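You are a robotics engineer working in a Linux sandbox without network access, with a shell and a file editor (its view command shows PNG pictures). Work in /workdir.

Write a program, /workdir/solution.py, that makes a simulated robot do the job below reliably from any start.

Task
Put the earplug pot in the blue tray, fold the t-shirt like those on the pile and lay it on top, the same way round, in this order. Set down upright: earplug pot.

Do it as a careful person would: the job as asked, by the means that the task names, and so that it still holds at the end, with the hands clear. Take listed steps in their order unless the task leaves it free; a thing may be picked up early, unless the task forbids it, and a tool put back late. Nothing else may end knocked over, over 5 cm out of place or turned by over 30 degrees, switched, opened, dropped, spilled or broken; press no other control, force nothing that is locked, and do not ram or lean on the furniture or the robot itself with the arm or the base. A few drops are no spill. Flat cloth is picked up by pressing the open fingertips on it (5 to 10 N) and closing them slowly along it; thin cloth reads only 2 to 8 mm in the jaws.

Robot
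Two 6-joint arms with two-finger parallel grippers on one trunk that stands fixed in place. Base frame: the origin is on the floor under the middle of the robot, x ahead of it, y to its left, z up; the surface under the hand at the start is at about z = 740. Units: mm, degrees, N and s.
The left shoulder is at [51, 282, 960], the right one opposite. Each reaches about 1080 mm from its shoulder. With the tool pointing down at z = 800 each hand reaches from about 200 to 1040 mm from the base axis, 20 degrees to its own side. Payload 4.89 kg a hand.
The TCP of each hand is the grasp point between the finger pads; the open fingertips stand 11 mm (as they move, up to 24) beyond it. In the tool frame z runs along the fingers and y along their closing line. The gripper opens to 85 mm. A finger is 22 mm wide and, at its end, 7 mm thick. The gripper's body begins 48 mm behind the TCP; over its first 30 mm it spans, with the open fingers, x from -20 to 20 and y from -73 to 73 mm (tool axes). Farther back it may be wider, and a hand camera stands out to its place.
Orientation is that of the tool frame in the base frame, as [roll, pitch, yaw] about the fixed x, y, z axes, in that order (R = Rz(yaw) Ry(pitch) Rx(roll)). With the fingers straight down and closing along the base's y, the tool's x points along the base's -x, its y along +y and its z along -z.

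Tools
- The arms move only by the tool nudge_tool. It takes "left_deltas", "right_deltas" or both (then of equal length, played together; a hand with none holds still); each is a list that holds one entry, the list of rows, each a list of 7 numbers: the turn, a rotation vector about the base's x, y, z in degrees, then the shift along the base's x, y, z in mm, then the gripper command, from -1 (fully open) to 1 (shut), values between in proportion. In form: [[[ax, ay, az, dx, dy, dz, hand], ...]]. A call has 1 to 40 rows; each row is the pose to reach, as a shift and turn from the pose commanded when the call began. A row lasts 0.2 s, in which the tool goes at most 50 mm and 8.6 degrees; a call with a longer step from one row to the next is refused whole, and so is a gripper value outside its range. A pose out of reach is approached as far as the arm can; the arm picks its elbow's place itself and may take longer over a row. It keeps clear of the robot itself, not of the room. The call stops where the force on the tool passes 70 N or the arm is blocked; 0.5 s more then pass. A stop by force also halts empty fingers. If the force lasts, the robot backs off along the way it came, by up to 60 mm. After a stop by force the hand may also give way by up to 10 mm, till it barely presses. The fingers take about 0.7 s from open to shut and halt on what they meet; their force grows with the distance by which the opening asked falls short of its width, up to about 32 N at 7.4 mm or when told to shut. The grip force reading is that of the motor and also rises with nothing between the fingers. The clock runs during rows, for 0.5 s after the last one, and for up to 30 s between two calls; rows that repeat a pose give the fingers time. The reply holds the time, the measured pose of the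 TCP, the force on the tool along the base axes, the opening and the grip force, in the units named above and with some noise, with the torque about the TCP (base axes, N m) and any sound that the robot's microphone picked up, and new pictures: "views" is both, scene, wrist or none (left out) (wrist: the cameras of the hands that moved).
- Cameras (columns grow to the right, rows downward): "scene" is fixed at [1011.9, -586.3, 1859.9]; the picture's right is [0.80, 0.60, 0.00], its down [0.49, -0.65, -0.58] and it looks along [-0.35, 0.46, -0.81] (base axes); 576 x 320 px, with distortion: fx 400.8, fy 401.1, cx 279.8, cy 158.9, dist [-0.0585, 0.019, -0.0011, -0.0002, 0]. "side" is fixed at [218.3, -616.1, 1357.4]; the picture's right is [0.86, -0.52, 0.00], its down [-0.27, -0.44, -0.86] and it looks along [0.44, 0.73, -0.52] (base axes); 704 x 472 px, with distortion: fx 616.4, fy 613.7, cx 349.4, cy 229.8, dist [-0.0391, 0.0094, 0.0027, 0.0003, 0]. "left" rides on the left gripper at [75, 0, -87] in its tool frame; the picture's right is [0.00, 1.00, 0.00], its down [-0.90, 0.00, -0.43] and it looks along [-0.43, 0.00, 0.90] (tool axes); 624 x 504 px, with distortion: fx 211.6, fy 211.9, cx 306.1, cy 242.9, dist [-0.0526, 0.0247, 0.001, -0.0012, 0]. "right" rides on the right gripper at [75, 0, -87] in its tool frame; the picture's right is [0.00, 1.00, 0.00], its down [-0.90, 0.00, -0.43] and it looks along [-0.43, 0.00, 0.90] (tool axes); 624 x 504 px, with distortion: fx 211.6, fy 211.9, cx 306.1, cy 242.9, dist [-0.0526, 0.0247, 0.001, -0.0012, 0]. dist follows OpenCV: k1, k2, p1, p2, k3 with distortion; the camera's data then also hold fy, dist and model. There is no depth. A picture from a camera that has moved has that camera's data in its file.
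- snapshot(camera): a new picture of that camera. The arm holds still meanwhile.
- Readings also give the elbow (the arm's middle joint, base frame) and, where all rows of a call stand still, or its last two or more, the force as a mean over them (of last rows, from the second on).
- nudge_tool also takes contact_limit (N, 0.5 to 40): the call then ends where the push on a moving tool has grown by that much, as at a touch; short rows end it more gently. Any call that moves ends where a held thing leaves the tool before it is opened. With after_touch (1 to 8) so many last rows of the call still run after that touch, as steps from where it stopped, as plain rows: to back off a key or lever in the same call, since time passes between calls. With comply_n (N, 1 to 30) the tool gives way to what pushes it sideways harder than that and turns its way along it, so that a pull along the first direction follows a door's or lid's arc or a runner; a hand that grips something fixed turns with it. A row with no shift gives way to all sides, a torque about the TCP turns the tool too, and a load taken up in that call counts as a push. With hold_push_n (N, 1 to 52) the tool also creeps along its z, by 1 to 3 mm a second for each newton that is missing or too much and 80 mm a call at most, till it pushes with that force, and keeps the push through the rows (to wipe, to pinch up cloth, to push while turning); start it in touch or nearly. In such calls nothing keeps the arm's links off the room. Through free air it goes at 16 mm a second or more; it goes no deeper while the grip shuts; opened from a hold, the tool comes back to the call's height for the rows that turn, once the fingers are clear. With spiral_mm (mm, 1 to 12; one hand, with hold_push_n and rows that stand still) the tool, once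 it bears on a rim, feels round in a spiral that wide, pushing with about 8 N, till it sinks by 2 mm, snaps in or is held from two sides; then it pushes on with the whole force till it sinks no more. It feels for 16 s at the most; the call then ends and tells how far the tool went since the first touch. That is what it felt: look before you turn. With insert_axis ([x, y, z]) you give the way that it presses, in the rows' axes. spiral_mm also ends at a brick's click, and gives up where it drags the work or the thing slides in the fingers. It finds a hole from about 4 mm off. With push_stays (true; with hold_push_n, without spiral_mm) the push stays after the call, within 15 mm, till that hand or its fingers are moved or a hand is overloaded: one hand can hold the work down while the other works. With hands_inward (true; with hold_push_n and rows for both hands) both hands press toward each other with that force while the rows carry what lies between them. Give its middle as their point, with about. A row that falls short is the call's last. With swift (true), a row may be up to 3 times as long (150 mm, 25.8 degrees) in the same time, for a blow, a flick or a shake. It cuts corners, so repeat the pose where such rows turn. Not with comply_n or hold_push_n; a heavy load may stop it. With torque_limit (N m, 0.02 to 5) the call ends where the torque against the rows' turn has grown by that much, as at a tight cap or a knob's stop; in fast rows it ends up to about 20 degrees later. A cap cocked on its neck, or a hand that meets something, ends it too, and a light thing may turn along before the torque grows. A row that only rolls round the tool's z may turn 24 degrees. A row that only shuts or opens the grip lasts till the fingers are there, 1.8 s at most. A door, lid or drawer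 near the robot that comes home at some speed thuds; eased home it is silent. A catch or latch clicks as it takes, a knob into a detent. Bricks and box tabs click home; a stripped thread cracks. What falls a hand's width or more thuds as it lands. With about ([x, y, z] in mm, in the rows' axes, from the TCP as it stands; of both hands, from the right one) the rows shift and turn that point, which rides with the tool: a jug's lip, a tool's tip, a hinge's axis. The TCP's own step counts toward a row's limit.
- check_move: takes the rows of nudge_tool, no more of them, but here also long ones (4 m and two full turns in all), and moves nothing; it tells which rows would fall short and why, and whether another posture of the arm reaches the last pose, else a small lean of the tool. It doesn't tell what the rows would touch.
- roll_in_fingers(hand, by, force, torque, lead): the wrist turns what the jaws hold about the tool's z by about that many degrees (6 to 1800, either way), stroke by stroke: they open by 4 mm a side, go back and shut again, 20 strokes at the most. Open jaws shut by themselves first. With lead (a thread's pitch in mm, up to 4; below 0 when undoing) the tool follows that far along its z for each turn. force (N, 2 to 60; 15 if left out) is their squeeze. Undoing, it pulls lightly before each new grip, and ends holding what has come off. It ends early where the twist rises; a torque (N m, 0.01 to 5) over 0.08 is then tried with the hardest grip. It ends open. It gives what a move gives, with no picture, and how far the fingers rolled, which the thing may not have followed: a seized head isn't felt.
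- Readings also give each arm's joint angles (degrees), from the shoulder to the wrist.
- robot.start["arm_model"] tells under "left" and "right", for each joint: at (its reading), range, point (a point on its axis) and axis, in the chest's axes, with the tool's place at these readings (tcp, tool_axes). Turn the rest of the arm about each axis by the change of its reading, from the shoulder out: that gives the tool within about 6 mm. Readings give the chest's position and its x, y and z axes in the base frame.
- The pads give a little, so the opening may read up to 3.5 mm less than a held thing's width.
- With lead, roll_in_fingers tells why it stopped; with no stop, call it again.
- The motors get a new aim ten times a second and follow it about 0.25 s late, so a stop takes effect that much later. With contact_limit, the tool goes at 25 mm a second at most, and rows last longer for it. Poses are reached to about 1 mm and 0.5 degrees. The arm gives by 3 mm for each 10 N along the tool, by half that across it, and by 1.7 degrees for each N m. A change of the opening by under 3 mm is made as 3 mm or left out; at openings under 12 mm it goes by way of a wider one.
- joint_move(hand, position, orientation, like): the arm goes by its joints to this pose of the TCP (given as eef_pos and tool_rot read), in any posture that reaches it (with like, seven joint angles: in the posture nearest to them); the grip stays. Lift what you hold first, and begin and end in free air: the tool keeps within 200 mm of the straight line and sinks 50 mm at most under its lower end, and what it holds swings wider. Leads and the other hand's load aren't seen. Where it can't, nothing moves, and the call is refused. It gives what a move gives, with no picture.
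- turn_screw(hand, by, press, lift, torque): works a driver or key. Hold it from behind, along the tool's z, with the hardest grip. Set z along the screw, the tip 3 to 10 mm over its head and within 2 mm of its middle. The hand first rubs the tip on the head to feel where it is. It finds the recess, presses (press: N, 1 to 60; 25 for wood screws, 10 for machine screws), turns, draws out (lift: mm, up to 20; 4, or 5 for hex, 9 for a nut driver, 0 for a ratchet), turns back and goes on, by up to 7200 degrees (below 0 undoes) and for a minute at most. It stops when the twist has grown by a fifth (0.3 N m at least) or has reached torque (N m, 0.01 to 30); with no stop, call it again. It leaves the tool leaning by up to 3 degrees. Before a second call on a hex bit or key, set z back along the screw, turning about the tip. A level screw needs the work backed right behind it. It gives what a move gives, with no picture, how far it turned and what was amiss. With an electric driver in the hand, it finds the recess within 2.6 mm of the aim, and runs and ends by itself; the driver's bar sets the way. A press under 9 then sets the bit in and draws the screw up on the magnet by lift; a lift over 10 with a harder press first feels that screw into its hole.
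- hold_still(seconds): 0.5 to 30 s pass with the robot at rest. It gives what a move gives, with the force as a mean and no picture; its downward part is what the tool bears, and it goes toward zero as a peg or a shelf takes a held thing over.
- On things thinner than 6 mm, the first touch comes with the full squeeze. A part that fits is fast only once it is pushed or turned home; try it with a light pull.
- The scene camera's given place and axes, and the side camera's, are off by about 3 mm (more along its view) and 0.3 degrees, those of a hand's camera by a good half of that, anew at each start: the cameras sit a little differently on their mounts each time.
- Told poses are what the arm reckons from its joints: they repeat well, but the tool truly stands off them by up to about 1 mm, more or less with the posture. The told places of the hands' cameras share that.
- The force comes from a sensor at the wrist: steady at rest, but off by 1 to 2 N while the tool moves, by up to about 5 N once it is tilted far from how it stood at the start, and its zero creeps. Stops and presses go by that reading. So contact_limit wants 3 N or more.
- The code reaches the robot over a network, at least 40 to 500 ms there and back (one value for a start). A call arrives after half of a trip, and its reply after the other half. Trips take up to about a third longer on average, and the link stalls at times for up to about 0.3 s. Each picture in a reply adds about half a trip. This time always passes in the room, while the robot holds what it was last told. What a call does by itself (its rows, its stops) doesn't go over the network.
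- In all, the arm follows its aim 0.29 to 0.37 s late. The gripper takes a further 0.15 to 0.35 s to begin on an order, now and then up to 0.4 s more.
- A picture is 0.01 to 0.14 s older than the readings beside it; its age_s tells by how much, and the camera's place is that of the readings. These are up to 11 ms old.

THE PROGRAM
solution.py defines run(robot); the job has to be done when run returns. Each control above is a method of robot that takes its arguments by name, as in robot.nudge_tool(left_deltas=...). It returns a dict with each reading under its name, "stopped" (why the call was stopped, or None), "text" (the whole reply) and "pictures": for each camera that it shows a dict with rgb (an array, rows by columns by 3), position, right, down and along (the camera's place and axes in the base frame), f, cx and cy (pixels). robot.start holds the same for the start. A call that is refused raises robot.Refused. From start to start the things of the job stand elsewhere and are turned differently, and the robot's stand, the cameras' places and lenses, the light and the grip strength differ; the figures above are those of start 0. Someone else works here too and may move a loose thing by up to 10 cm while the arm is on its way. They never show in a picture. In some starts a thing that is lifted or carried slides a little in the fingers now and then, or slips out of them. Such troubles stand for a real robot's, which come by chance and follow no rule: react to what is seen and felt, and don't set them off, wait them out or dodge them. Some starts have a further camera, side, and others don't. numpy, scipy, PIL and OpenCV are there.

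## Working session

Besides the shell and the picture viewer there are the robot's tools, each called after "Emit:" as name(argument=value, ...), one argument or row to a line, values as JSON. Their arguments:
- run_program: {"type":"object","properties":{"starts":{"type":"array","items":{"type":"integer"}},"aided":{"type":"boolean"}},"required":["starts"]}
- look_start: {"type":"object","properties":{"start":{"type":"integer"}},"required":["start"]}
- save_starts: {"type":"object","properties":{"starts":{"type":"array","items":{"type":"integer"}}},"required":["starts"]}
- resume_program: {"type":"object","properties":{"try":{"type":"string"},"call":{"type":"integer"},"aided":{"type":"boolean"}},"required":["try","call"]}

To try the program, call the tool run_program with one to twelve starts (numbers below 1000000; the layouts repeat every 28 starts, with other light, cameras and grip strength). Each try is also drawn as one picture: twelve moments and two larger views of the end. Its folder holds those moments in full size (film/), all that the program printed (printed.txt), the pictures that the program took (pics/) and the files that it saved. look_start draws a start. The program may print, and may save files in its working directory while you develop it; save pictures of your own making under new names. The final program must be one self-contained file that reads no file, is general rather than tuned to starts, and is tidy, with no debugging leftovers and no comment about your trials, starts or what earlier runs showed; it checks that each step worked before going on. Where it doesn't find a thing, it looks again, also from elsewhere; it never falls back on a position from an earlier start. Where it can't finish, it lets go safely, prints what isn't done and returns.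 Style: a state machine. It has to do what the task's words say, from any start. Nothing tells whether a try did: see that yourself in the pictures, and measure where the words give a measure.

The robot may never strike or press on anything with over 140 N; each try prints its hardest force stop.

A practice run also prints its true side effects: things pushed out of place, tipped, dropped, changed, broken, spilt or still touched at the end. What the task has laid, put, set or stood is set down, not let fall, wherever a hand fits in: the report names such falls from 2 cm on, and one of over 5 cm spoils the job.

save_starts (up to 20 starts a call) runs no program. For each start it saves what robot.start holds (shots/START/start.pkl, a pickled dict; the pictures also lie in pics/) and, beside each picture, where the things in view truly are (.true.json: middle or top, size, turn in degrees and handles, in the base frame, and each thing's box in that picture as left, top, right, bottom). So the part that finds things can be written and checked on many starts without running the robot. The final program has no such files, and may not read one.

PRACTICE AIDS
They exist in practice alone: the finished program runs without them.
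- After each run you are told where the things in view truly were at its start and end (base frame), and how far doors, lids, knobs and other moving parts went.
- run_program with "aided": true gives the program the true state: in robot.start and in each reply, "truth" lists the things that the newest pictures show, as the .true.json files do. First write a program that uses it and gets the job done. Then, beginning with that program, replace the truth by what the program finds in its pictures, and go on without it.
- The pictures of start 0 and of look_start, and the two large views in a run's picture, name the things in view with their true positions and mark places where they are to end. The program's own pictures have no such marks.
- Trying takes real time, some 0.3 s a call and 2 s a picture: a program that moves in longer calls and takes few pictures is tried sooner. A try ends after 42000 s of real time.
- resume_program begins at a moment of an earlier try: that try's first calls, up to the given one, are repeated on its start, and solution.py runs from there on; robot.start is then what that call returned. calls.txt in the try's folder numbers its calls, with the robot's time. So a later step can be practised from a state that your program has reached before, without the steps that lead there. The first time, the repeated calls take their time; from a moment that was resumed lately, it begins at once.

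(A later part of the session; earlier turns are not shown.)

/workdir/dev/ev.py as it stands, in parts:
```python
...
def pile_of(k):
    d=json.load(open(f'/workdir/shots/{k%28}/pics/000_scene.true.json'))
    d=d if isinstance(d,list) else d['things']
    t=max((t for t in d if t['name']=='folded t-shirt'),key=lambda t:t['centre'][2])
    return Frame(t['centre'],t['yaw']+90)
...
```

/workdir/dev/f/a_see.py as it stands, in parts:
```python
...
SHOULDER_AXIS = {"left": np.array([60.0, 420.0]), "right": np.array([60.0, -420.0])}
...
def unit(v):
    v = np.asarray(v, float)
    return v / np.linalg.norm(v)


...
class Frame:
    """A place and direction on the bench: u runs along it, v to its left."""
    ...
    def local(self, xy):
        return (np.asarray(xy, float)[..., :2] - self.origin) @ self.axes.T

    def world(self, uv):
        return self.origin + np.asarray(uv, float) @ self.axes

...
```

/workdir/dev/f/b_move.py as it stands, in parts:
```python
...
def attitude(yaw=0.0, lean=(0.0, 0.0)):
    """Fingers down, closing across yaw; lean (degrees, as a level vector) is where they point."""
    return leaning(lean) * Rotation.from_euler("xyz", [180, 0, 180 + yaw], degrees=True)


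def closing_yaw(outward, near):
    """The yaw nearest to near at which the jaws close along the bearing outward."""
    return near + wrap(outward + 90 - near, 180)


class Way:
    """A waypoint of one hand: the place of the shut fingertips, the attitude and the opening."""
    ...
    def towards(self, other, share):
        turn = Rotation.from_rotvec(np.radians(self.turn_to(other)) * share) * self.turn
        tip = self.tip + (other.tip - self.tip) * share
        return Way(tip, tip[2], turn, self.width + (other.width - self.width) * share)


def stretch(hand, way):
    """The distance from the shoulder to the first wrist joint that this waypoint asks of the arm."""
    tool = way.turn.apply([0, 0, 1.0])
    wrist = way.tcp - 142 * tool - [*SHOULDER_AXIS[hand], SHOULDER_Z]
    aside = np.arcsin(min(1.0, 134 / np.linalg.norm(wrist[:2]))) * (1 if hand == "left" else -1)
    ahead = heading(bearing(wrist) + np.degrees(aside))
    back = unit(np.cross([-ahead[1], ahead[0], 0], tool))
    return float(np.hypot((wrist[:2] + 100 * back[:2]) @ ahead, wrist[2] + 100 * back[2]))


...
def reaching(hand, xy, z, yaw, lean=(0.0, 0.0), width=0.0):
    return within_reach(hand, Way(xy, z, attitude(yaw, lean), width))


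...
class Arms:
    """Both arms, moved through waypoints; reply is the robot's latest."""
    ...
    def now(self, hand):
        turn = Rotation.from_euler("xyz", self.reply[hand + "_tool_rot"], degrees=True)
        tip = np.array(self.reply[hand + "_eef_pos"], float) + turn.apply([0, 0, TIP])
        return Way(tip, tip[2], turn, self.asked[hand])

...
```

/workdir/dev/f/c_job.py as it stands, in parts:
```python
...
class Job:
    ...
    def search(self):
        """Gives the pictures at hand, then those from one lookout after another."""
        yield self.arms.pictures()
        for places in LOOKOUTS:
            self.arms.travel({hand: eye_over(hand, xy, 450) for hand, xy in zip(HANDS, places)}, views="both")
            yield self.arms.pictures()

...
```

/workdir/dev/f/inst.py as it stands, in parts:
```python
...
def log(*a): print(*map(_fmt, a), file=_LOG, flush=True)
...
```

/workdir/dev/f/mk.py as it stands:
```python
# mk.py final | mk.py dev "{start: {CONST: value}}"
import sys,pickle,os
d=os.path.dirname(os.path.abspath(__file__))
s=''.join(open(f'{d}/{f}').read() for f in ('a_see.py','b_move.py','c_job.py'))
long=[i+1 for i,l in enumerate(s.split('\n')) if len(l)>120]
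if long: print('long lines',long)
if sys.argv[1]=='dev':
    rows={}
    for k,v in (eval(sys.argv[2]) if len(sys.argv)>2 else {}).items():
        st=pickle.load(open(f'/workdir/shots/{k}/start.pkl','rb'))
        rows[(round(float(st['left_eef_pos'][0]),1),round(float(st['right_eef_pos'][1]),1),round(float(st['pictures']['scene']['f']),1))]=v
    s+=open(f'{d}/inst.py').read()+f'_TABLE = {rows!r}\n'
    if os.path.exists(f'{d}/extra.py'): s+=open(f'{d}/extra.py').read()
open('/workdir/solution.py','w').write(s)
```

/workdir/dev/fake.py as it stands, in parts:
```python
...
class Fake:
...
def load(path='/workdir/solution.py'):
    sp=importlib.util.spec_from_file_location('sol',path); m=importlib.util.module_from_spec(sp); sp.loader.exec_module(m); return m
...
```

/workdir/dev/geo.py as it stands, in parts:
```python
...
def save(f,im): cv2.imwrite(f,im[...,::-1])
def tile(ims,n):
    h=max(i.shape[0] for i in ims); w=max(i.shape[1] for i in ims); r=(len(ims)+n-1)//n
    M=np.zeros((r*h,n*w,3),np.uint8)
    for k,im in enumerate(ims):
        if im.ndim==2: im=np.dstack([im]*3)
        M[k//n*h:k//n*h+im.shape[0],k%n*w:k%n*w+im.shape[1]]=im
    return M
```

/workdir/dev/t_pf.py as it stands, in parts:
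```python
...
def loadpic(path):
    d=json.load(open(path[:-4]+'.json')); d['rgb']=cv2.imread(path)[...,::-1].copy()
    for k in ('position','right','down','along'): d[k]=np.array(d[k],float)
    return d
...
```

View /workdir/dev/o.png

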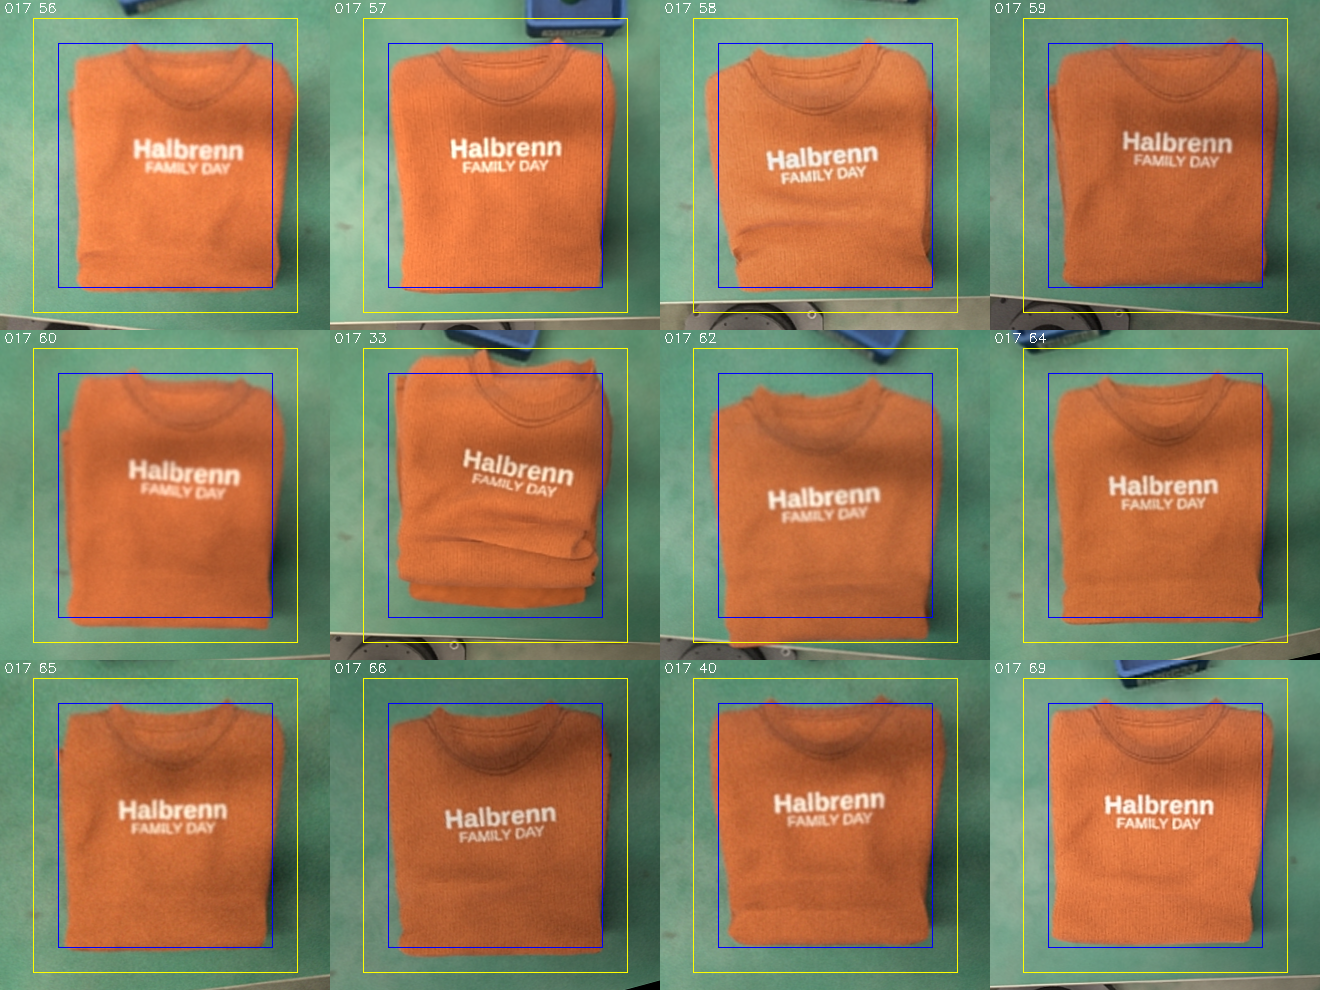

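```bash
cd /workdir/runs/017_start33; ls; sed -n 30,40p calls.txt | cut -c1-400; grep -l "out of reach" ../01[4-7]_*/log.txt; grep -h "out of reach" ../01[4-7]_*/log.txt | cut -c1-330; python - <<'EOF'
import pickle
s=pickle.load(open('/workdir/shots/33/start.pkl','rb'))
import json; print(json.dumps(s['arm_model']['left'],default=lambda a:a.tolist())[:1500])
EOF
cat /workdir/dev/reach.py | head -5; ls /workdir/dev/e*.py
```

```text
calls.txt
film
film.png
log.txt
pics
printed.txt
solution.py
30 104.0 s nudge_tool
31 107.9 s nudge_tool
32 110.6 s nudge_tool
33 116.2 s nudge_tool
34 117.2 s nudge_tool
35 126.0 s nudge_tool
36 127.5 s nudge_tool
37 133.9 s nudge_tool
38 137.4 s nudge_tool
39 141.1 s nudge_tool
40 145.0 s nudge_tool
../014_start29/log.txt
../014_start34/log.txt
../014_start37/log.txt
../015_start29/log.txt
../015_start31/log.txt
../015_start34/log.txt
../015_start37/log.txt
../016_start29/log.txt
../016_start37/log.txt
../017_start33/log.txt
  t=16.9 (86) tip: r [816,-5,818] d[-2,-1,28] s766 F[0.1,1.6,0.6] w32.8 g17.1  right hand out of reach, approached as far as the arm can: row 7 (row 7: joint 3 at its end (1 is at the shoulder); short by 2.0 mm and 4.0 degrees)
  t=17.8 (92) drop: r [815,-6,817] d[27,-56,-25] s774 F[-0.6,1.8,0.7] w32.8 g17.1  right hand out of reach, approached as far as the arm can: row 1 (row 1: joint 3 at its end (1 is at the shoulder); short by 3.0 mm and 4.0 degrees)
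  t=65.1 (617) let go: r [534,202,763] d[24,-48,-31] s797 F[-0.7,3.0,2.4] w46.8 g0.1  right hand out of reach, approached as far as the arm can: row 6 (row 6: joint 3 at its end (1 is at the shoulder); short by 7.0 mm and 0.0 degrees)
  t=69.0 (631) search: l [775,200,1079] d[0,0,0] s697 F[0.9,-0.7,-0.8] w85.2 g0.0 | r [641,23,946] d[-134,223,-133] s697 F[-0.6,3.1,0.8] w66.8 g0.1  right hand out of reach, approached as far as the arm can: row 10 (row 10: the arm would meet the other arm; short by 32.0 mm and 7.0 degrees)
  t=70.7 (638) search: l [784,213,1080] d[-91,-137,1] s762 F[-0.7,-1.0,-0.3] w85.2 g0.1 | r [641,23,946] d[-234,373,-133] s762 F[-1.2,3.1,1.0] w85.2 g0.1  right hand out of reach, approached as far as the arm can: row 2 (row 2: the arm would meet the other arm; short by 43.0 mm and 6.0 degrees)
  t=78.8 (664) search: l [575,301,1078] d[-200,101,0] s697 F[0.5,-0.2,-0.1] w85.2 g0.0 | r [535,198,828] d[-240,398,-251] s697 F[-0.2,0.7,0.3] w66.5 g0.1  right hand out of reach, approached as far as the arm can: row 1 (row 1: the arm would meet the other arm; short by 13.0 mm and 0.0 degrees)
  t=80.7 (671) search: l [575,301,1078] d[-300,-49,0] s762 F[0.6,0.1,0.0] w85.2 g0.1 | r [535,198,827] d[-340,548,-252] s762 F[-0.2,0.6,-0.1] w85.2 g0.0  right hand out of reach, approached as far as the arm can: row 1 (row 1: the arm would meet the other arm; short by 12.0 mm and 0.0 degrees)
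  t=82.0 (676) search: l [575,301,1078] d[0,1,0] s501 F[0.5,-0.2,-0.3] w85.2 g0.0 | r [535,198,827] d[-40,498,-252] s501 F[0.0,0.6,0.1] w85.2 g0.1  right hand out of reach, approached as far as the arm can: row 1 (row 1: the arm would meet the other arm; short by 13.0 mm and 0.0 degrees)
  t=83.4 (682) search: l [575,301,1078] d[-150,-249,0] s632 F[0.6,-0.5,-0.3] w85.2 g0.1 | r [535,198,827] d[-190,748,-252] s632 F[-0.2,0.7,0.0] w85.2 g0.0  right hand out of reach, approached as far as the arm can: row 1 (row 1: the arm would meet the other arm; short by 13.0 mm and 0.0 degrees)
  t=17.0 (82) tip: r [850,-109,814] d[-2,-1,24] s789 F[-0.9,0.0,0.7] w33.2 g17.7  right hand out of reach, approached as far as the arm can: row 8 (row 8: joint 3 at its end (1 is at the shoulder); short by 5.0 mm and 8.0 degrees)
  t=18.6 (92) drop: r [848,-109,813] d[2,-61,-30] s817 F[-1.2,-0.9,1.7] w33.2 g17.3  right hand out of reach, approached as far as the arm can: row 1 (row 1: joint 3 at its end (1 is at the shoulder); short by 3.0 mm and 6.0 degrees)
  t=20.5 (119) over pot: r [847,-110,830] d[-21,-13,3] s760 F[-0.7,-0.5,0.1] w60.0 g0.1  right hand out of reach, approached as far as the arm can: row 1 (row 1: joint 3 at its end (1 is at the shoulder); short by 9.0 mm and 0.0 degrees)
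  t=60.5 (601) let go: r [639,99,774] d[8,-33,-19] s785 F[-0.8,-0.7,1.5] w46.0 g0.0  right hand out of reach, approached as far as the arm can: row 8 (row 8: joint 3 at its end (1 is at the shoulder); short by 20.0 mm and 0.0 degrees)
  t=63.1 (610) search: l [741,198,1121] d[-34,-2,42] s697 F[0.1,0.3,-0.3] w85.1 g0.1 | r [685,-2,920] d[-90,198,-159] s697 F[-0.8,-0.2,1.0] w61.9 g0.2  right hand out of reach, approached as far as the arm can: row 8 (row 8: the arm would meet the other arm; short by 28.0 mm and 7.0 degrees)
  t=64.9 (618) search: l [754,213,1117] d[-121,-137,38] s762 F[0.6,0.3,0.4] w85.1 g0.0 | r [685,-3,921] d[-190,347,-158] s762 F[-0.5,-1.2,1.1] w84.7 g0.1  right hand out of reach, approached as far as the arm can: row 2 (row 2: the arm would meet the other arm; short by 43.0 mm and 7.0 degrees)
  t=66.2 (624) search: l [752,214,1116] d[177,-86,38] s501 F[0.4,-0.3,-0.4] w85.1 g0.0 | r [682,-11,925] d[107,289,-154] s501 F[-1.3,-1.1,1.2] w84.7 g0.0  left hand out of reach, approached as far as the arm can: row 2 (row 2: the arm would meet the other arm; short by 18.0 mm and 0.0 degrees) right hand out of reach, approached
  t=67.5 (629) search: l [752,222,1115] d[27,-328,36] s632 F[0.0,-0.5,-0.4] w85.1 g0.0 | r [682,-20,927] d[-43,530,-152] s632 F[-0.6,-0.9,1.3] w84.7 g0.1  left hand out of reach, approached as far as the arm can: row 2 (row 2: the arm would meet the other arm; short by 18.0 mm and 0.0 degrees) right hand out of reach, approached
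  t=24.0 (127) drop: r [796,-77,799] d[-37,35,-42] s803 F[-0.8,0.0,-0.5] w59.6 g0.0  right hand out of reach, approached as far as the arm can: row 6 (row 6: joint 3 at its end (1 is at the shoulder); short by 26.0 mm and 0.0 degrees)
  t=112.5 (644) let go: r [508,216,774] d[15,-31,-19] s786 F[0.8,-0.7,1.2] w46.4 g0.0  right hand out of reach, approached as far as the arm can: row 8 (row 8: joint 3 at its end (1 is at the shoulder); short by 20.0 mm and 0.0 degrees)
  t=115.2 (655) search: l [612,281,1079] d[-163,81,0] s697 F[-0.1,0.0,-0.3] w85.1 g0.0 | r [540,166,869] d[-235,366,-210] s697 F[0.0,-0.6,0.7] w53.6 g0.0  right hand out of reach, approached as far as the arm can: row 5 (row 5: the arm would meet the other arm; short by 39.0 mm and 9.0 degrees)
  t=16.4 (49) tip: r [817,-5,819] d[-1,-1,29] s766 F[-0.4,0.6,0.2] w33.2 g17.0  right hand out of reach, approached as far as the arm can: row 7 (row 7: joint 3 at its end (1 is at the shoulder); short by 3.0 mm and 4.0 degrees)
  t=17.3 (53) drop: r [815,-6,817] d[27,-55,-25] s775 F[-0.2,0.9,0.5] w33.2 g17.0  right hand out of reach, approached as far as the arm can: row 1 (row 1: joint 3 at its end (1 is at the shoulder); short by 3.0 mm and 4.0 degrees)
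  t=94.5 (603) over pot: l [675,520,1079] d[0,0,0] s583 F[0.0,-0.6,-0.1] w85.2 g0.0 | r [539,192,840] d[1,-3,13] s668 F[-0.8,3.7,2.0] w46.5 g0.1  right hand out of reach, approached as far as the arm can: row 2 (row 2: joint 3 at its end (1 is at the shoulder); short by 2.0 mm and 6.0 degrees)
  t=96.2 (609) aim: r [539,190,839] d[3,-4,32] s666 F[-1.0,3.6,1.7] w66.5 g0.1  right hand out of reach, approached as far as the arm can: row 1 (row 1: joint 3 at its end (1 is at the shoulder); short by 2.0 mm and 6.0 degrees)
  t=97.2 (612) round pot: r [539,189,836] d[2,-5,79] s667 F[-0.9,3.2,2.4] w66.5 g0.1  right hand out of reach, approached as far as the arm can: row 1 (row 1: joint 3 at its end (1 is at the shoulder); short by 3.0 mm and 4.0 degrees)
  t=98.7 (616) grip: r [537,187,834] d[1,-7,77] s667 F[-1.2,3.5,2.2] w63.5 g0.1  right hand out of reach, approached as far as the arm can: row 1 (row 1: joint 3 at its end (1 is at the shoulder); short by 3.0 mm and 4.0 degrees)
  t=101.8 (625) let go: r [536,186,861] d[-1,-1,-48] s761 F[-0.7,3.1,1.9] w46.5 g0.1  right hand out of reach, approached as far as the arm can: row 7 (row 7: joint 3 at its end (1 is at the shoulder); short by 10.0 mm and 0.0 degrees)
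  t=103.2 (632) over pot: l [675,520,1079] d[0,0,0] s583 F[0.0,-0.9,0.4] w85.2 g0.0 | r [536,183,860] d[-3,-11,33] s669 F[-1.0,3.4,1.9] w46.5 g0.2  right hand out of reach, approached as far as the arm can: row 2 (row 2: joint 3 at its end (1 is at the shoulder); short by 3.0 mm and 4.0 degrees)
  t=104.9 (638) aim: r [535,182,858] d[-3,-8,51] s663 F[-1.0,2.5,2.1] w66.5 g0.1  right hand out of reach, approached as far as the arm can: row 1 (row 1: joint 3 at its end (1 is at the shoulder); short by 3.0 mm and 4.0 degrees)
  t=90.7 (510) over pot: l [675,520,1079] d[0,0,0] s583 F[0.0,-0.1,0.2] w85.3 g0.1 | r [579,144,840] d[6,-6,13] s656 F[1.2,-0.6,0.8] w48.9 g0.0  right hand out of reach, approached as far as the arm can: row 3 (row 3: joint 3 at its end (1 is at the shoulder); short by 2.0 mm and 4.0 degrees)
  t=92.6 (516) aim: r [578,143,839] d[3,-4,32] s654 F[1.5,-1.2,1.2] w66.8 g0.1  right hand out of reach, approached as far as the arm can: row 1 (row 1: joint 3 at its end (1 is at the shoulder); short by 2.0 mm and 4.0 degrees)
  t=18.4 (56) tip: r [851,-108,815] d[-1,-1,25] s789 F[-1.3,-0.7,0.6] w33.2 g18.1  right hand out of reach, approached as far as the arm can: row 7 (row 7: joint 3 at its end (1 is at the shoulder); short by 2.0 mm and 3.0 degrees)
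  t=20.1 (63) drop: r [850,-109,815] d[3,-61,-28] s817 F[-0.7,-0.4,1.0] w33.2 g17.2  right hand out of reach, approached as far as the arm can: row 1 (row 1: joint 3 at its end (1 is at the shoulder); short by 4.0 mm and 6.0 degrees)
  t=94.4 (472) over pot: l [675,520,1079] d[0,0,0] s583 F[0.2,0.1,-0.5] w85.1 g0.1 | r [648,69,840] d[0,-5,13] s657 F[-0.9,-0.9,1.2] w50.0 g0.0  right hand out of reach, approached as far as the arm can: row 4 (row 4: joint 3 at its end (1 is at the shoulder); short by 2.0 mm and 4.0 degrees)
  t=23.3 (68) drop: r [796,-77,799] d[-37,35,-43] s803 F[-0.8,-0.4,-0.8] w59.6 g0.1  right hand out of reach, approached as far as the arm can: row 6 (row 6: joint 3 at its end (1 is at the shoulder); short by 26.0 mm and 0.0 degrees)
  t=54.0 (215) over pot: l [675,520,1079] d[0,0,0] s583 F[0.3,-0.3,0.4] w85.1 g0.0 | r [528,181,840] d[-7,14,28] s618 F[-0.2,0.2,-0.1] w49.1 g0.1  right hand out of reach, approached as far as the arm can: row 12 (row 12: joint 6 at its end (1 is at the shoulder); short by 1.0 mm and 5.0 degrees)
  t=56.4 (222) aim: r [528,181,840] d[-1,1,45] s615 F[-0.2,0.5,-0.4] w56.3 g0.0  right hand out of reach, approached as far as the arm can: row 1 (row 1: joint 6 at its end (1 is at the shoulder); short by 3.0 mm and 8.0 degrees)
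  t=57.9 (226) round pot: r [529,181,839] d[9,-21,87] s629 F[-0.5,0.4,0.2] w56.3 g0.1  right hand out of reach, approached as far as the arm can: row 1 (row 1: joint 6 at its end (1 is at the shoulder); short by 4.0 mm and 5.0 degrees)
  t=62.4 (243) over pot: l [674,520,1079] d[0,0,0] s583 F[0.4,-0.2,0.5] w85.1 g0.2 | r [529,180,914] d[-5,9,102] s617 F[-0.5,-0.4,0.0] w56.3 g0.1  right hand out of reach, approached as far as the arm can: row 2 (row 2: joint 6 at its end (1 is at the shoulder); short by 6.0 mm and 7.0 degrees)
  t=64.3 (250) aim: r [530,179,913] d[2,8,118] s606 F[0.2,0.3,-0.1] w56.3 g0.1  right hand out of reach, approached as far as the arm can: row 1 (row 1: joint 6 at its end (1 is at the shoulder); short by 8.0 mm and 7.0 degrees)
  t=65.9 (258) over pot: l [675,520,1079] d[0,0,0] s583 F[0.9,0.0,0.5] w85.1 g0.1 | r [530,178,912] d[-4,6,100] s620 F[0.0,0.1,-0.1] w56.3 g0.0  right hand out of reach, approached as far as the arm can: row 2 (row 2: joint 6 at its end (1 is at the shoulder); short by 5.0 mm and 7.0 degrees)
  t=67.8 (265) aim: r [531,177,911] d[3,8,116] s604 F[0.1,0.1,0.5] w56.3 g0.1  right hand out of reach, approached as far as the arm can: row 1 (row 1: joint 6 at its end (1 is at the shoulder); short by 9.0 mm and 8.0 degrees)
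  t=69.5 (272) over pot: l [675,520,1079] d[0,0,0] s583 F[0.9,-0.3,0.9] w85.1 g0.0 | r [531,176,911] d[-4,4,99] s621 F[-0.2,0.6,0.1] w56.3 g0.1  right hand out of reach, approached as far as the arm can: row 2 (row 2: joint 6 at its end (1 is at the shoulder); short by 5.0 mm and 7.0 degrees)
  t=71.3 (278) aim: r [531,175,910] d[3,4,115] s606 F[-0.1,0.0,0.1] w56.3 g0.0  right hand out of reach, approached as far as the arm can: row 1 (row 1: joint 6 at its end (1 is at the shoulder); short by 9.0 mm and 8.0 degrees)
  t=72.9 (285) over pot: l [675,520,1079] d[0,0,0] s583 F[0.9,-0.1,0.4] w85.1 g0.2 | r [532,174,909] d[-2,2,97] s617 F[-0.2,0.8,-0.3] w56.3 g0.1  right hand out of reach, approached as far as the arm can: row 2 (row 2: joint 6 at its end (1 is at the shoulder); short by 5.0 mm and 7.0 degrees)
  t=74.7 (291) aim: r [532,174,909] d[4,3,114] s605 F[0.1,0.4,-0.1] w56.3 g0.1  right hand out of reach, approached as far as the arm can: row 1 (row 1: joint 6 at its end (1 is at the shoulder); short by 8.0 mm and 8.0 degrees)
  t=76.3 (298) over pot: l [675,520,1079] d[0,0,0] s583 F[1.0,0.0,0.4] w85.1 g0.1 | r [533,174,909] d[-1,2,96] s614 F[-0.3,0.2,0.1] w56.3 g0.0  right hand out of reach, approached as far as the arm can: row 2 (row 2: joint 6 at its end (1 is at the shoulder); short by 5.0 mm and 7.0 degrees)
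  t=78.1 (304) aim: r [533,172,908] d[5,1,113] s606 F[-0.2,0.3,0.3] w56.3 g0.1  right hand out of reach, approached as far as the arm can: row 1 (row 1: joint 6 at its end (1 is at the shoulder); short by 8.0 mm and 8.0 degrees)
  t=79.7 (313) over pot: l [675,520,1079] d[0,0,0] s583 F[0.6,-0.1,0.4] w85.1 g0.0 | r [533,173,908] d[-2,2,96] s620 F[-0.6,0.5,0.4] w56.3 g0.0  right hand out of reach, approached as far as the arm can: row 2 (row 2: joint 6 at its end (1 is at the shoulder); short by 6.0 mm and 8.0 degrees)
  t=81.5 (320) aim: r [534,172,907] d[6,1,112] s605 F[-0.3,0.3,0.4] w56.3 g0.0  right hand out of reach, approached as far as the arm can: row 1 (row 1: joint 6 at its end (1 is at the shoulder); short by 8.0 mm and 8.0 degrees)
  t=83.2 (329) over pot: l [674,520,1079] d[0,0,0] s583 F[0.7,0.0,0.5] w85.1 g0.1 | r [534,172,907] d[-1,1,95] s620 F[-0.3,0.4,-0.1] w56.3 g0.1  right hand out of reach, approached as far as the arm can: row 2 (row 2: joint 6 at its end (1 is at the shoulder); short by 5.0 mm and 8.0 degrees)
  t=85.0 (336) aim: r [534,171,906] d[6,0,111] s606 F[0.1,0.6,-0.2] w56.3 g0.1  right hand out of reach, approached as far as the arm can: row 1 (row 1: joint 6 at its end (1 is at the shoulder); short by 8.0 mm and 8.0 degrees)
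  t=86.7 (345) over pot: l [674,520,1079] d[0,0,0] s583 F[0.8,0.0,0.8] w85.1 g0.0 | r [535,170,906] d[2,-2,94] s614 F[-0.3,0.2,-0.3] w56.3 g0.1  right hand out of reach, approached as far as the arm can: row 2 (row 2: joint 6 at its end (1 is at the shoulder); short by 5.0 mm and 7.0 degrees)
  t=88.5 (352) aim: r [535,170,906] d[7,-1,111] s605 F[-0.3,0.3,0.2] w56.3 g0.1  right hand out of reach, approached as far as the arm can: row 1 (row 1: joint 6 at its end (1 is at the shoulder); short by 8.0 mm and 8.0 degrees)
  t=90.1 (360) over pot: l [674,520,1079] d[0,0,0] s583 F[0.4,0.1,0.3] w85.1 g0.0 | r [535,169,905] d[0,-2,93] s615 F[-0.2,0.4,-0.1] w56.3 g0.0  right hand out of reach, approached as far as the arm can: row 2 (row 2: joint 6 at its end (1 is at the shoulder); short by 5.0 mm and 7.0 degrees)
  t=91.9 (367) aim: r [535,169,905] d[7,-2,110] s606 F[-0.1,0.2,0.3] w56.3 g0.1  right hand out of reach, approached as far as the arm can: row 1 (row 1: joint 6 at its end (1 is at the shoulder); short by 8.0 mm and 8.0 degrees)
  t=93.6 (376) over pot: l [675,520,1079] d[0,0,0] s583 F[0.7,0.2,0.5] w85.1 g0.1 | r [537,168,904] d[2,-3,92] s620 F[-0.3,0.2,0.2] w56.3 g0.0  right hand out of reach, approached as far as the arm can: row 2 (row 2: joint 6 at its end (1 is at the shoulder); short by 5.0 mm and 8.0 degrees)
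  t=95.4 (383) aim: r [536,167,904] d[9,-4,109] s605 F[-0.2,0.3,0.2] w56.3 g0.0  right hand out of reach, approached as far as the arm can: row 1 (row 1: joint 6 at its end (1 is at the shoulder); short by 8.0 mm and 8.0 degrees)
  t=97.0 (391) over pot: l [674,520,1080] d[-1,0,0] s583 F[0.6,0.0,0.5] w85.1 g0.0 | r [536,166,903] d[1,-5,91] s615 F[-0.1,0.5,0.2] w56.3 g0.1  right hand out of reach, approached as far as the arm can: row 2 (row 2: joint 6 at its end (1 is at the shoulder); short by 5.0 mm and 7.0 degrees)
  t=98.8 (399) aim: r [538,165,903] d[8,-14,108] s620 F[0.3,0.3,0.4] w56.3 g0.0  right hand out of reach, approached as far as the arm can: row 1 (row 1: joint 6 at its end (1 is at the shoulder); short by 9.0 mm and 8.0 degrees)
  t=100.3 (404) round pot: r [537,165,902] d[19,-37,150] s631 F[0.4,0.4,-0.1] w56.3 g0.1  right hand out of reach, approached as far as the arm can: row 1 (row 1: joint 6 at its end (1 is at the shoulder); short by 4.0 mm and 3.0 degrees)
  t=104.9 (423) over pot: l [674,520,1079] d[0,0,0] s583 F[0.8,-0.3,0.2] w85.1 g0.0 | r [537,165,976] d[4,-6,164] s616 F[0.0,-0.1,0.1] w56.3 g0.1  right hand out of reach, approached as far as the arm can: row 2 (row 2: joint 6 at its end (1 is at the shoulder); short by 11.0 mm and 8.0 degrees)
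  t=106.7 (431) aim: r [537,164,976] d[10,-6,181] s604 F[-0.3,0.2,-0.1] w56.3 g0.1  right hand out of reach, approached as far as the arm can: row 1 (row 1: joint 6 at its end (1 is at the shoulder); short by 13.0 mm and 7.0 degrees)
  t=108.5 (440) over pot: l [675,520,1079] d[0,0,0] s583 F[0.2,-0.1,0.5] w85.1 g0.1 | r [538,164,974] d[3,-8,162] s621 F[-0.2,0.4,-0.3] w56.3 g0.1  right hand out of reach, approached as far as the arm can: row 2 (row 2: joint 6 at its end (1 is at the shoulder); short by 11.0 mm and 7.0 degrees)
  t=110.5 (447) aim: r [538,163,973] d[11,-8,178] s606 F[-0.1,0.4,-0.3] w56.3 g0.0  right hand out of reach, approached as far as the arm can: row 1 (row 1: joint 6 at its end (1 is at the shoulder); short by 13.0 mm and 7.0 degrees)
  t=112.2 (455) over pot: l [675,520,1079] d[0,0,0] s583 F[0.2,-0.3,0.5] w85.1 g0.1 | r [538,162,973] d[5,-9,161] s614 F[-0.1,0.5,0.1] w56.3 g0.0  right hand out of reach, approached as far as the arm can: row 2 (row 2: joint 6 at its end (1 is at the shoulder); short by 11.0 mm and 8.0 degrees)
  t=114.0 (462) aim: r [539,162,972] d[12,-8,177] s607 F[-0.5,0.3,-0.3] w56.3 g0.0  right hand out of reach, approached as far as the arm can: row 1 (row 1: joint 6 at its end (1 is at the shoulder); short by 13.0 mm and 7.0 degrees)
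  t=115.5 (470) over pot: l [674,520,1079] d[0,0,0] s583 F[0.4,-0.4,1.0] w85.1 g0.0 | r [540,162,971] d[5,-9,159] s620 F[-0.2,0.4,0.3] w56.3 g0.1  right hand out of reach, approached as far as the arm can: row 2 (row 2: joint 6 at its end (1 is at the shoulder); short by 11.0 mm and 7.0 degrees)
  t=117.4 (477) aim: r [539,161,970] d[11,-10,175] s605 F[-0.2,0.4,0.2] w56.3 g0.0  right hand out of reach, approached as far as the arm can: row 1 (row 1: joint 6 at its end (1 is at the shoulder); short by 13.0 mm and 7.0 degrees)
  t=16.1 (59) tip: r [816,-4,820] d[-1,-1,30] s766 F[0.1,0.9,0.0] w33.2 g16.8  right hand out of reach, approached as far as the arm can: row 7 (row 7: joint 3 at its end (1 is at the shoulder); short by 3.0 mm and 7.0 degrees)
  t=17.0 (65) drop: r [815,-5,819] d[27,-56,-23] s775 F[-0.6,1.7,0.5] w33.2 g17.3  right hand out of reach, approached as far as the arm can: row 1 (row 1: joint 3 at its end (1 is at the shoulder); short by 3.0 mm and 4.0 degrees)
  t=89.5 (771) over pot: l [675,520,1078] d[0,0,0] s583 F[-0.4,-1.2,-0.6] w85.2 g0.1 | r [540,192,841] d[2,-5,14] s670 F[-0.6,3.5,1.7] w46.5 g0.0  right hand out of reach, approached as far as the arm can: row 2 (row 2: joint 3 at its end (1 is at the shoulder); short by 2.0 mm and 6.0 degrees)
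  t=91.3 (776) up: r [539,190,875] d[-1,-2,-35] s762 F[-0.6,3.6,2.1] w66.5 g0.0  right hand out of reach, approached as far as the arm can: row 2 (row 2: joint 3 at its end (1 is at the shoulder); short by 35.0 mm and 0.0 degrees)
  t=23.6 (85) drop: r [795,-76,798] d[-38,36,-43] s804 F[-0.4,-0.1,-0.3] w59.9 g0.1  right hand out of reach, approached as far as the arm can: row 6 (row 6: joint 3 at its end (1 is at the shoulder); short by 28.0 mm and 0.0 degrees)
  t=117.2 (2803) lay_pack/carry: l [650,-219,1040] d[231,14,214] s608 F[0.1,-2.7,-0.8] w7.2 g27.4 | r [661,-384,1031] d[232,13,205] s180 F[-0.3,2.2,1.1] w7.6 g10.2 FAIL  left hand out of reach, approached as far as the arm can: row 1 (row 1: joint 3 at its end (1 is at the shoulder); short by 10.0 mm and 2.0 degrees)
{"at": [9.97, 1.49, 0.0, 101.48, 102.96, 89.94, 9.86], "range": [[-170.0, 170.0], [-95.0, 112.0], [0.0, 0.0], [2.0, 164.0], [-66.0, 273.0], [-170.0, 170.0], [-175.0, 175.0]], "point": [[60.0, 420.0, 0.0], [36.1, 284.1, 0.0], [36.1, 284.1, 0.0], [69.7, 411.2, 424.9], [445.9, 345.1, 336.9], [424.0, 220.0, 336.9], [522.4, 202.6, 236.8]], "axis": [[0.0, 0.0, -1.0], [0.1731, 0.9849, 0.0], [0.0, 0.0, 0.0], [0.1731, 0.9849, 0.0], [-0.1731, -0.9849, 0.0], [0.9849, -0.1731, -0.0002], [0.0004, 0.001, 1.0]], "slides": [false, false, false, false, false, false, false], "tcp": [522.4, 202.4, 94.8], "tool_axes": [[-1.0, 0.0018, 0.0004], [0.0018, 1.0, -0.001], [-0.0004, -0.001, -1.0]]}


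def stretch(hand, way):
    """The distance from the shoulder to the first wrist joint that this waypoint asks of the arm."""
    tool = way.turn.apply([0, 0, 1.0])
/workdir/dev/e1.py
/workdir/dev/e2.py
/workdir/dev/e3.py
/workdir/dev/ed.py
/workdir/dev/ev.py
```

```bash
cd /workdir/dev; python - <<'EOF'
import fake,numpy as np
m=fake.load()
pile=m.Frame((518.6,-309.6),3.3); hand='left'
def over(u,h,lean=0): return m.reaching(hand,pile.world((u,82)),802+h,m.closing_yaw(pile.yaw,-90),pile.axes[0]*lean)
first,last,low=137.5,31-126,207
ws=[over(first,250)]+[over(first+(last-first)*t,24+(low-24)*(1-t**1.35),25*t) for t in np.linspace(0,1,15)]
for a,b in zip(ws[:5],ws[1:]):
    print(a.tip.round(),a.turn.apply([0,0,1]).round(2),[round(m.stretch(hand,a.towards(b,s))) for s in (0,.25,.5,.75)])
for more in range(0,75,6):
    radial=m.unit(ws[0].tip[:2]-m.SHOULDER_AXIS[hand])
    print(more,[round(m.stretch(hand,m.Way(ws[0].tip,z,m.attitude(-86.7,radial*more)))) for z in (1052,1009,950)],end='; ')
EOF
grep -h "lay_pack/carry" ../runs/017_*/log.txt | awk '{print $5,$6,$7,$8}' | head -30 | tr '\n' ';'
```

```text
[ 651. -220. 1052.] [ 0.05 -0.06 -1.  ] [788, 789, 789, 790]
[ 651. -220. 1009.] [ 0.  0. -1.] [791, 787, 783, 779]
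[ 635. -221. 1004.] [ 0.03  0.   -1.  ] [775, 771, 767, 763]
[ 618. -222.  996.] [ 0.06  0.   -1.  ] [759, 756, 752, 748]
[ 601. -223.  986.] [ 0.09  0.01 -1.  ] [744, 740, 736, 732]
0 [803, 791, 777]; 6 [784, 771, 758]; 12 [765, 753, 740]; 18 [747, 735, 723]; 24 [730, 719, 708]; 30 [714, 704, 695]; 36 [701, 692, 684]; 42 [690, 682, 675]; 48 [681, 674, 669]; 54 [674, 668, 665]; 60 [670, 666, 664]; 66 [669, 666, 666]; 72 [671, 669, 671]; [650,-219,1052] d[-1,0,-1] s788 F[0.2,-2.0,-0.2];[650,-219,1040] d[231,14,214] s608 F[0.1,-2.7,-0.8];[762,204,760] d[1,0,3] s641 F[-0.1,0.2,7.1];[651,-220,973] d[0,0,0] s781 F[0.0,-1.0,-0.6];[459,-231,826] d[0,0,0] s624 F[0.1,-2.3,-0.4];[720,-170,1049] d[-1,0,0] s792 F[-0.6,-1.8,-0.9];[491,-143,824] d[1,0,0] s554 F[2.2,-3.2,-0.7];[622,-165,1043] d[0,0,0] s742 F[0.2,-1.1,-0.2];[394,-193,824] d[0,0,0] s564 F[0.7,-0.2,0.7];[617,-35,1045] d[0,0,1] s656 F[-0.2,-1.1,-0.4];[387,-35,824] d[0,0,0] s411 F[0.3,-4.0,1.3];[647,-169,1046] d[-1,-3,0] s763 F[0.0,-3.4,-0.1];[417,-167,824] d[1,0,2] s543 F[-0.1,-6.7,0.7];[650,-189,1045] d[0,1,-1] s780 F[0.5,-1.6,-0.6];[421,-214,827] d[0,0,1] s594 F[0.4,-1.8,-0.4];[683,-37,1054] d[0,-1,-1] s710 F[-0.1,-1.3,-0.8];[449,-28,825] d[1,0,1] s437 F[0.3,-1.6,-0.9];[648,-186,1053] d[-2,-2,-1] s778 F[0.2,-3.3,-0.2];[419,-210,828] d[1,-1,2] s589 F[2.0,-5.2,0.5];[793,-121,1043] d[0,0,0] s792 F[-0.2,-1.9,-1.1];[568,-75,824] d[0,0,0] s546 F[0.5,-2.8,-0.1];[643,-132,1041] d[0,0,1] s734 F[1.0,-0.5,-0.5];[416,-107,822] d[0,0,0] s484 F[-0.7,-1.1,0.2];[709,-321,1043] d[-1,-2,-1] s791 F[-1.8,-4.6,0.9];[513,-268,825] d[1,2,1] s670 F[0.2,-2.9,1.8];[728,-282,1038] d[-1,-3,0] s791 F[1.0,-6.4,-0.6];[500,-276,822] d[0,0,2] s680 F[1.0,-6.3,0.5];
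```

```bash
cd /workdir/dev; sed -i 's/way.tcp - 142 \* tool/way.tcp - 242 * tool/' f/b_move.py; python f/mk.py dev; python - <<'EOF'
import fake,numpy as np,pickle,re,ev
m=fake.load()
for k in (0,5,33,62):
    r=fake.Fake(k); a=m.Arms(r)
    for h in m.HANDS:
        e=np.radians(r.start[h+'_joint angles'][3]); print(round(m.stretch(h,a.now(h)),1),round(np.sqrt(425**2+392**2+2*425*392*np.cos(e)),1),end=' | ')
print()
for k in (56,57,58,59,60,62,64,65,66,40,69):
    L=open(f'/workdir/runs/017_start{k}/log.txt').read().split('\n'); P=ev.pile_of(k)
    H=[l for l in L if l.startswith('hanging')]; f=next(l for l in L if l.startswith('final'))
    la=[l for l in L if 'lay_pack/carry' in l]; g=lambda l:P.local(np.array([eval(x) for x in re.findall(r'[lr] (\[.*?\])',l)]))
    def cor(l):
        uv=P.local(ev.arr(l,'cor')); return uv[np.argsort(uv[:,0])][:2,0].round().tolist()
    pk=[l for l in L if l.startswith('pack')][-1]; o,yaw=eval(re.search(r'\[.*?\]',pk).group(0)),float(pk.split(']')[1].split()[0]); Q=m.Frame(o,yaw)
    print(k,'bench neck v %.0f'%Q.local(ev.arr(pk,'nec'))[1],'hands',g(la[0]).mean(0).round(),g(la[1]).mean(0).round(),'neck hang',P.local(ev.arr(H[1],'nec')).round(),'laid',P.local(ev.arr(H[2],'nec')).round(),'final',P.local(ev.arr(f,'nec')).round(),'fold',cor(H[2]),cor(f),'cen v',[round(P.local(ev.arr(x,'cen'))[1]) for x in (H[1],H[2],f)],'F',re.findall(r'F\[.*?,(.*?),',la[1]), re.findall(r' w(\S+)',la[1]))
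EOF
```

```text
579.5 579.2 | 543.7 543.5 | 507.5 507.6 | 619.6 619.8 | 517.6 517.6 | 614.1 614.2 | 620.9 620.7 | 598.8 598.9 | 
56 bench neck v 6 hands [135.  -4.] [-94.  -9.] neck hang [141. -20.] laid [121. -19.] final [122. -19.] fold [-102.0, -100.0] [-117.0, -113.0] cen v [-6, -9, -9] F ['-0.2', '0.5'] ['7.1', '7.7']
57 bench neck v 7 hands [136.  -1.] [-95.  -5.] neck hang [148.  -5.] laid [121.  -5.] final [121.  -5.] fold [-105.0, -100.0] [-117.0, -115.0] cen v [-2, -5, -5] F ['-4.0', '2.6'] ['7.5', '7.3']
58 bench neck v -2 hands [136.  -1.] [-94.  -5.] neck hang [139.  10.] laid [113.  14.] final [113.  13.] fold [-105.0, -102.0] [-121.0, -121.0] cen v [3, 3, 2] F ['-6.7', '5.7'] ['7.5', '8.0']
59 bench neck v 8 hands [137.  -2.] [-92.  -7.] neck hang [146. -20.] laid [125. -20.] final [125. -20.] fold [-100.0, -98.0] [-113.0, -110.0] cen v [-3, -7, -7] F ['-1.8', '2.7'] ['7.2', '7.5']
60 bench neck v 5 hands [134.  -2.] [-101.   -5.] neck hang [143. -22.] laid [126. -20.] final [126. -21.] fold [-109.0, -108.0] [-125.0, -120.0] cen v [-2, -6, -6] F ['-1.6', '3.2'] ['7.2', '7.2']
62 bench neck v 2 hands [131.   1.] [-101.   -4.] neck hang [137.   2.] laid [107.  10.] final [106.  10.] fold [-111.0, -109.0] [-141.0, -135.0] cen v [-1, -3, -3] F ['-5.2', '4.6'] ['8.3', '7.3']
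64 bench neck v 4 hands [135.  -2.] [-94.  -4.] neck hang [145.  -5.] laid [116.  -5.] final [117.  -5.] fold [-101.0, -101.0] [-119.0, -119.0] cen v [-4, -6, -6] F ['-2.8', '2.5'] ['7.7', '7.1']
65 bench neck v 2 hands [134.   1.] [-94.  -2.] neck hang [149.  -5.] laid [120.  -5.] final [120.  -6.] fold [-105.0, -102.0] [-117.0, -117.0] cen v [0, -2, -3] F ['-1.1', '0.8'] ['7.5', '7.5']
66 bench neck v -0 hands [110.  -4.] [-95.  -2.] neck hang [133.   0.] laid [115.   2.] final [116.   3.] fold [-104.0, -100.0] [-119.0, -119.0] cen v [-5, -2, -3] F ['-2.9', '1.8'] ['7.0', '7.0']
40 bench neck v 7 hands [138.  -2.] [-93.  -2.] neck hang [145.  -2.] laid [125.   0.] final [124.   0.] fold [-99.0, -98.0] [-113.0, -111.0] cen v [-3, -3, -3] F ['-3.2', '2.4'] ['7.1', '6.9']
69 bench neck v -0 hands [138.   1.] [-90.  -4.] neck hang [148.  -7.] laid [119.  -5.] final [120.  -5.] fold [-99.0, -96.0] [-115.0, -111.0] cen v [-1, -2, -1] F ['-6.3', '6.3'] ['6.7', '7.9']
```

```bash
cd /workdir/dev; cat > hs.py <<'EOF'
import sys,numpy as np,re,ev
run=sys.argv[1]; A=[]
for k in map(int,sys.argv[2:]):
    L=open(f'/workdir/runs/{run}_start{k}/log.txt').read().split('\n'); P=ev.pile_of(k)
    H=[l for l in L if l.startswith('hanging')]; f=next(l for l in L if l.startswith('final')); pk=[l for l in L if l.startswith('pack')][-1]
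    own=[ev.arr(l,'own') for l in [pk]+H+[f]]
    hem=[np.linalg.norm((o[0]-o[1])[:2]) for o in own]
    t=[float(re.search(r't=(\S+)',l).group(1)) for l in L if 'lift_pack/' in l or 'lay_pack/carry' in l]
    print(k,'hem gap',np.round(hem).astype(int).tolist(),'t',np.diff(t).round(1).tolist()[1:]); A.append(hem)
if len({len(a) for a in A})==1: print(np.mean(A,0).round())
EOF
python hs.py 017 56 57 58 59 60 62 64 65 66 40 69; python - <<'EOF'
import glob,json,numpy as np,geo,cv2
ims=[]
for k in (56,58,60):
    fs=sorted(glob.glob(f'/workdir/runs/017_start{k}/pics/*_left.png'))
    f=fs[-2]
    for c in ('left','right'):
        ims.append(cv2.resize(geo.loadpic(f.replace('left',c))['rgb'],None,fx=.7,fy=.7))
geo.save('o.png',geo.tile([ims[i] for i in (0,2,4,1,3,5)],3))
EOF
```

```text
56 hem gap [83, 88, 116, 122, 122] t [3.6, 5.7, 4.4]
57 hem gap [70, 92, 117, 129, 131] t [2.9, 5.8, 4.5]
58 hem gap [68, 83, 111, 129, 128] t [2.9, 6.1, 5.0]
59 hem gap [75, 91, 117, 127, 127] t [2.8, 5.7, 4.3]
60 hem gap [66, 88, 113, 120, 121] t [2.7, 5.6, 4.7]
62 hem gap [76, 82, 108, 128, 129] t [2.8, 5.6, 4.5]
64 hem gap [79, 86, 104, 117, 116] t [3.3, 6.1, 5.0]
65 hem gap [75, 87, 115, 120, 121] t [2.7, 5.5, 4.0]
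66 hem gap [81, 92, 96, 112, 112] t [2.9, 6.9, 4.4]
40 hem gap [87, 105, 125, 147, 147] t [2.8, 5.6, 4.3]
69 hem gap [64, 91, 95, 117, 117] t [2.7, 6.1, 4.3]
[ 75.  90. 111. 124. 125.]
```

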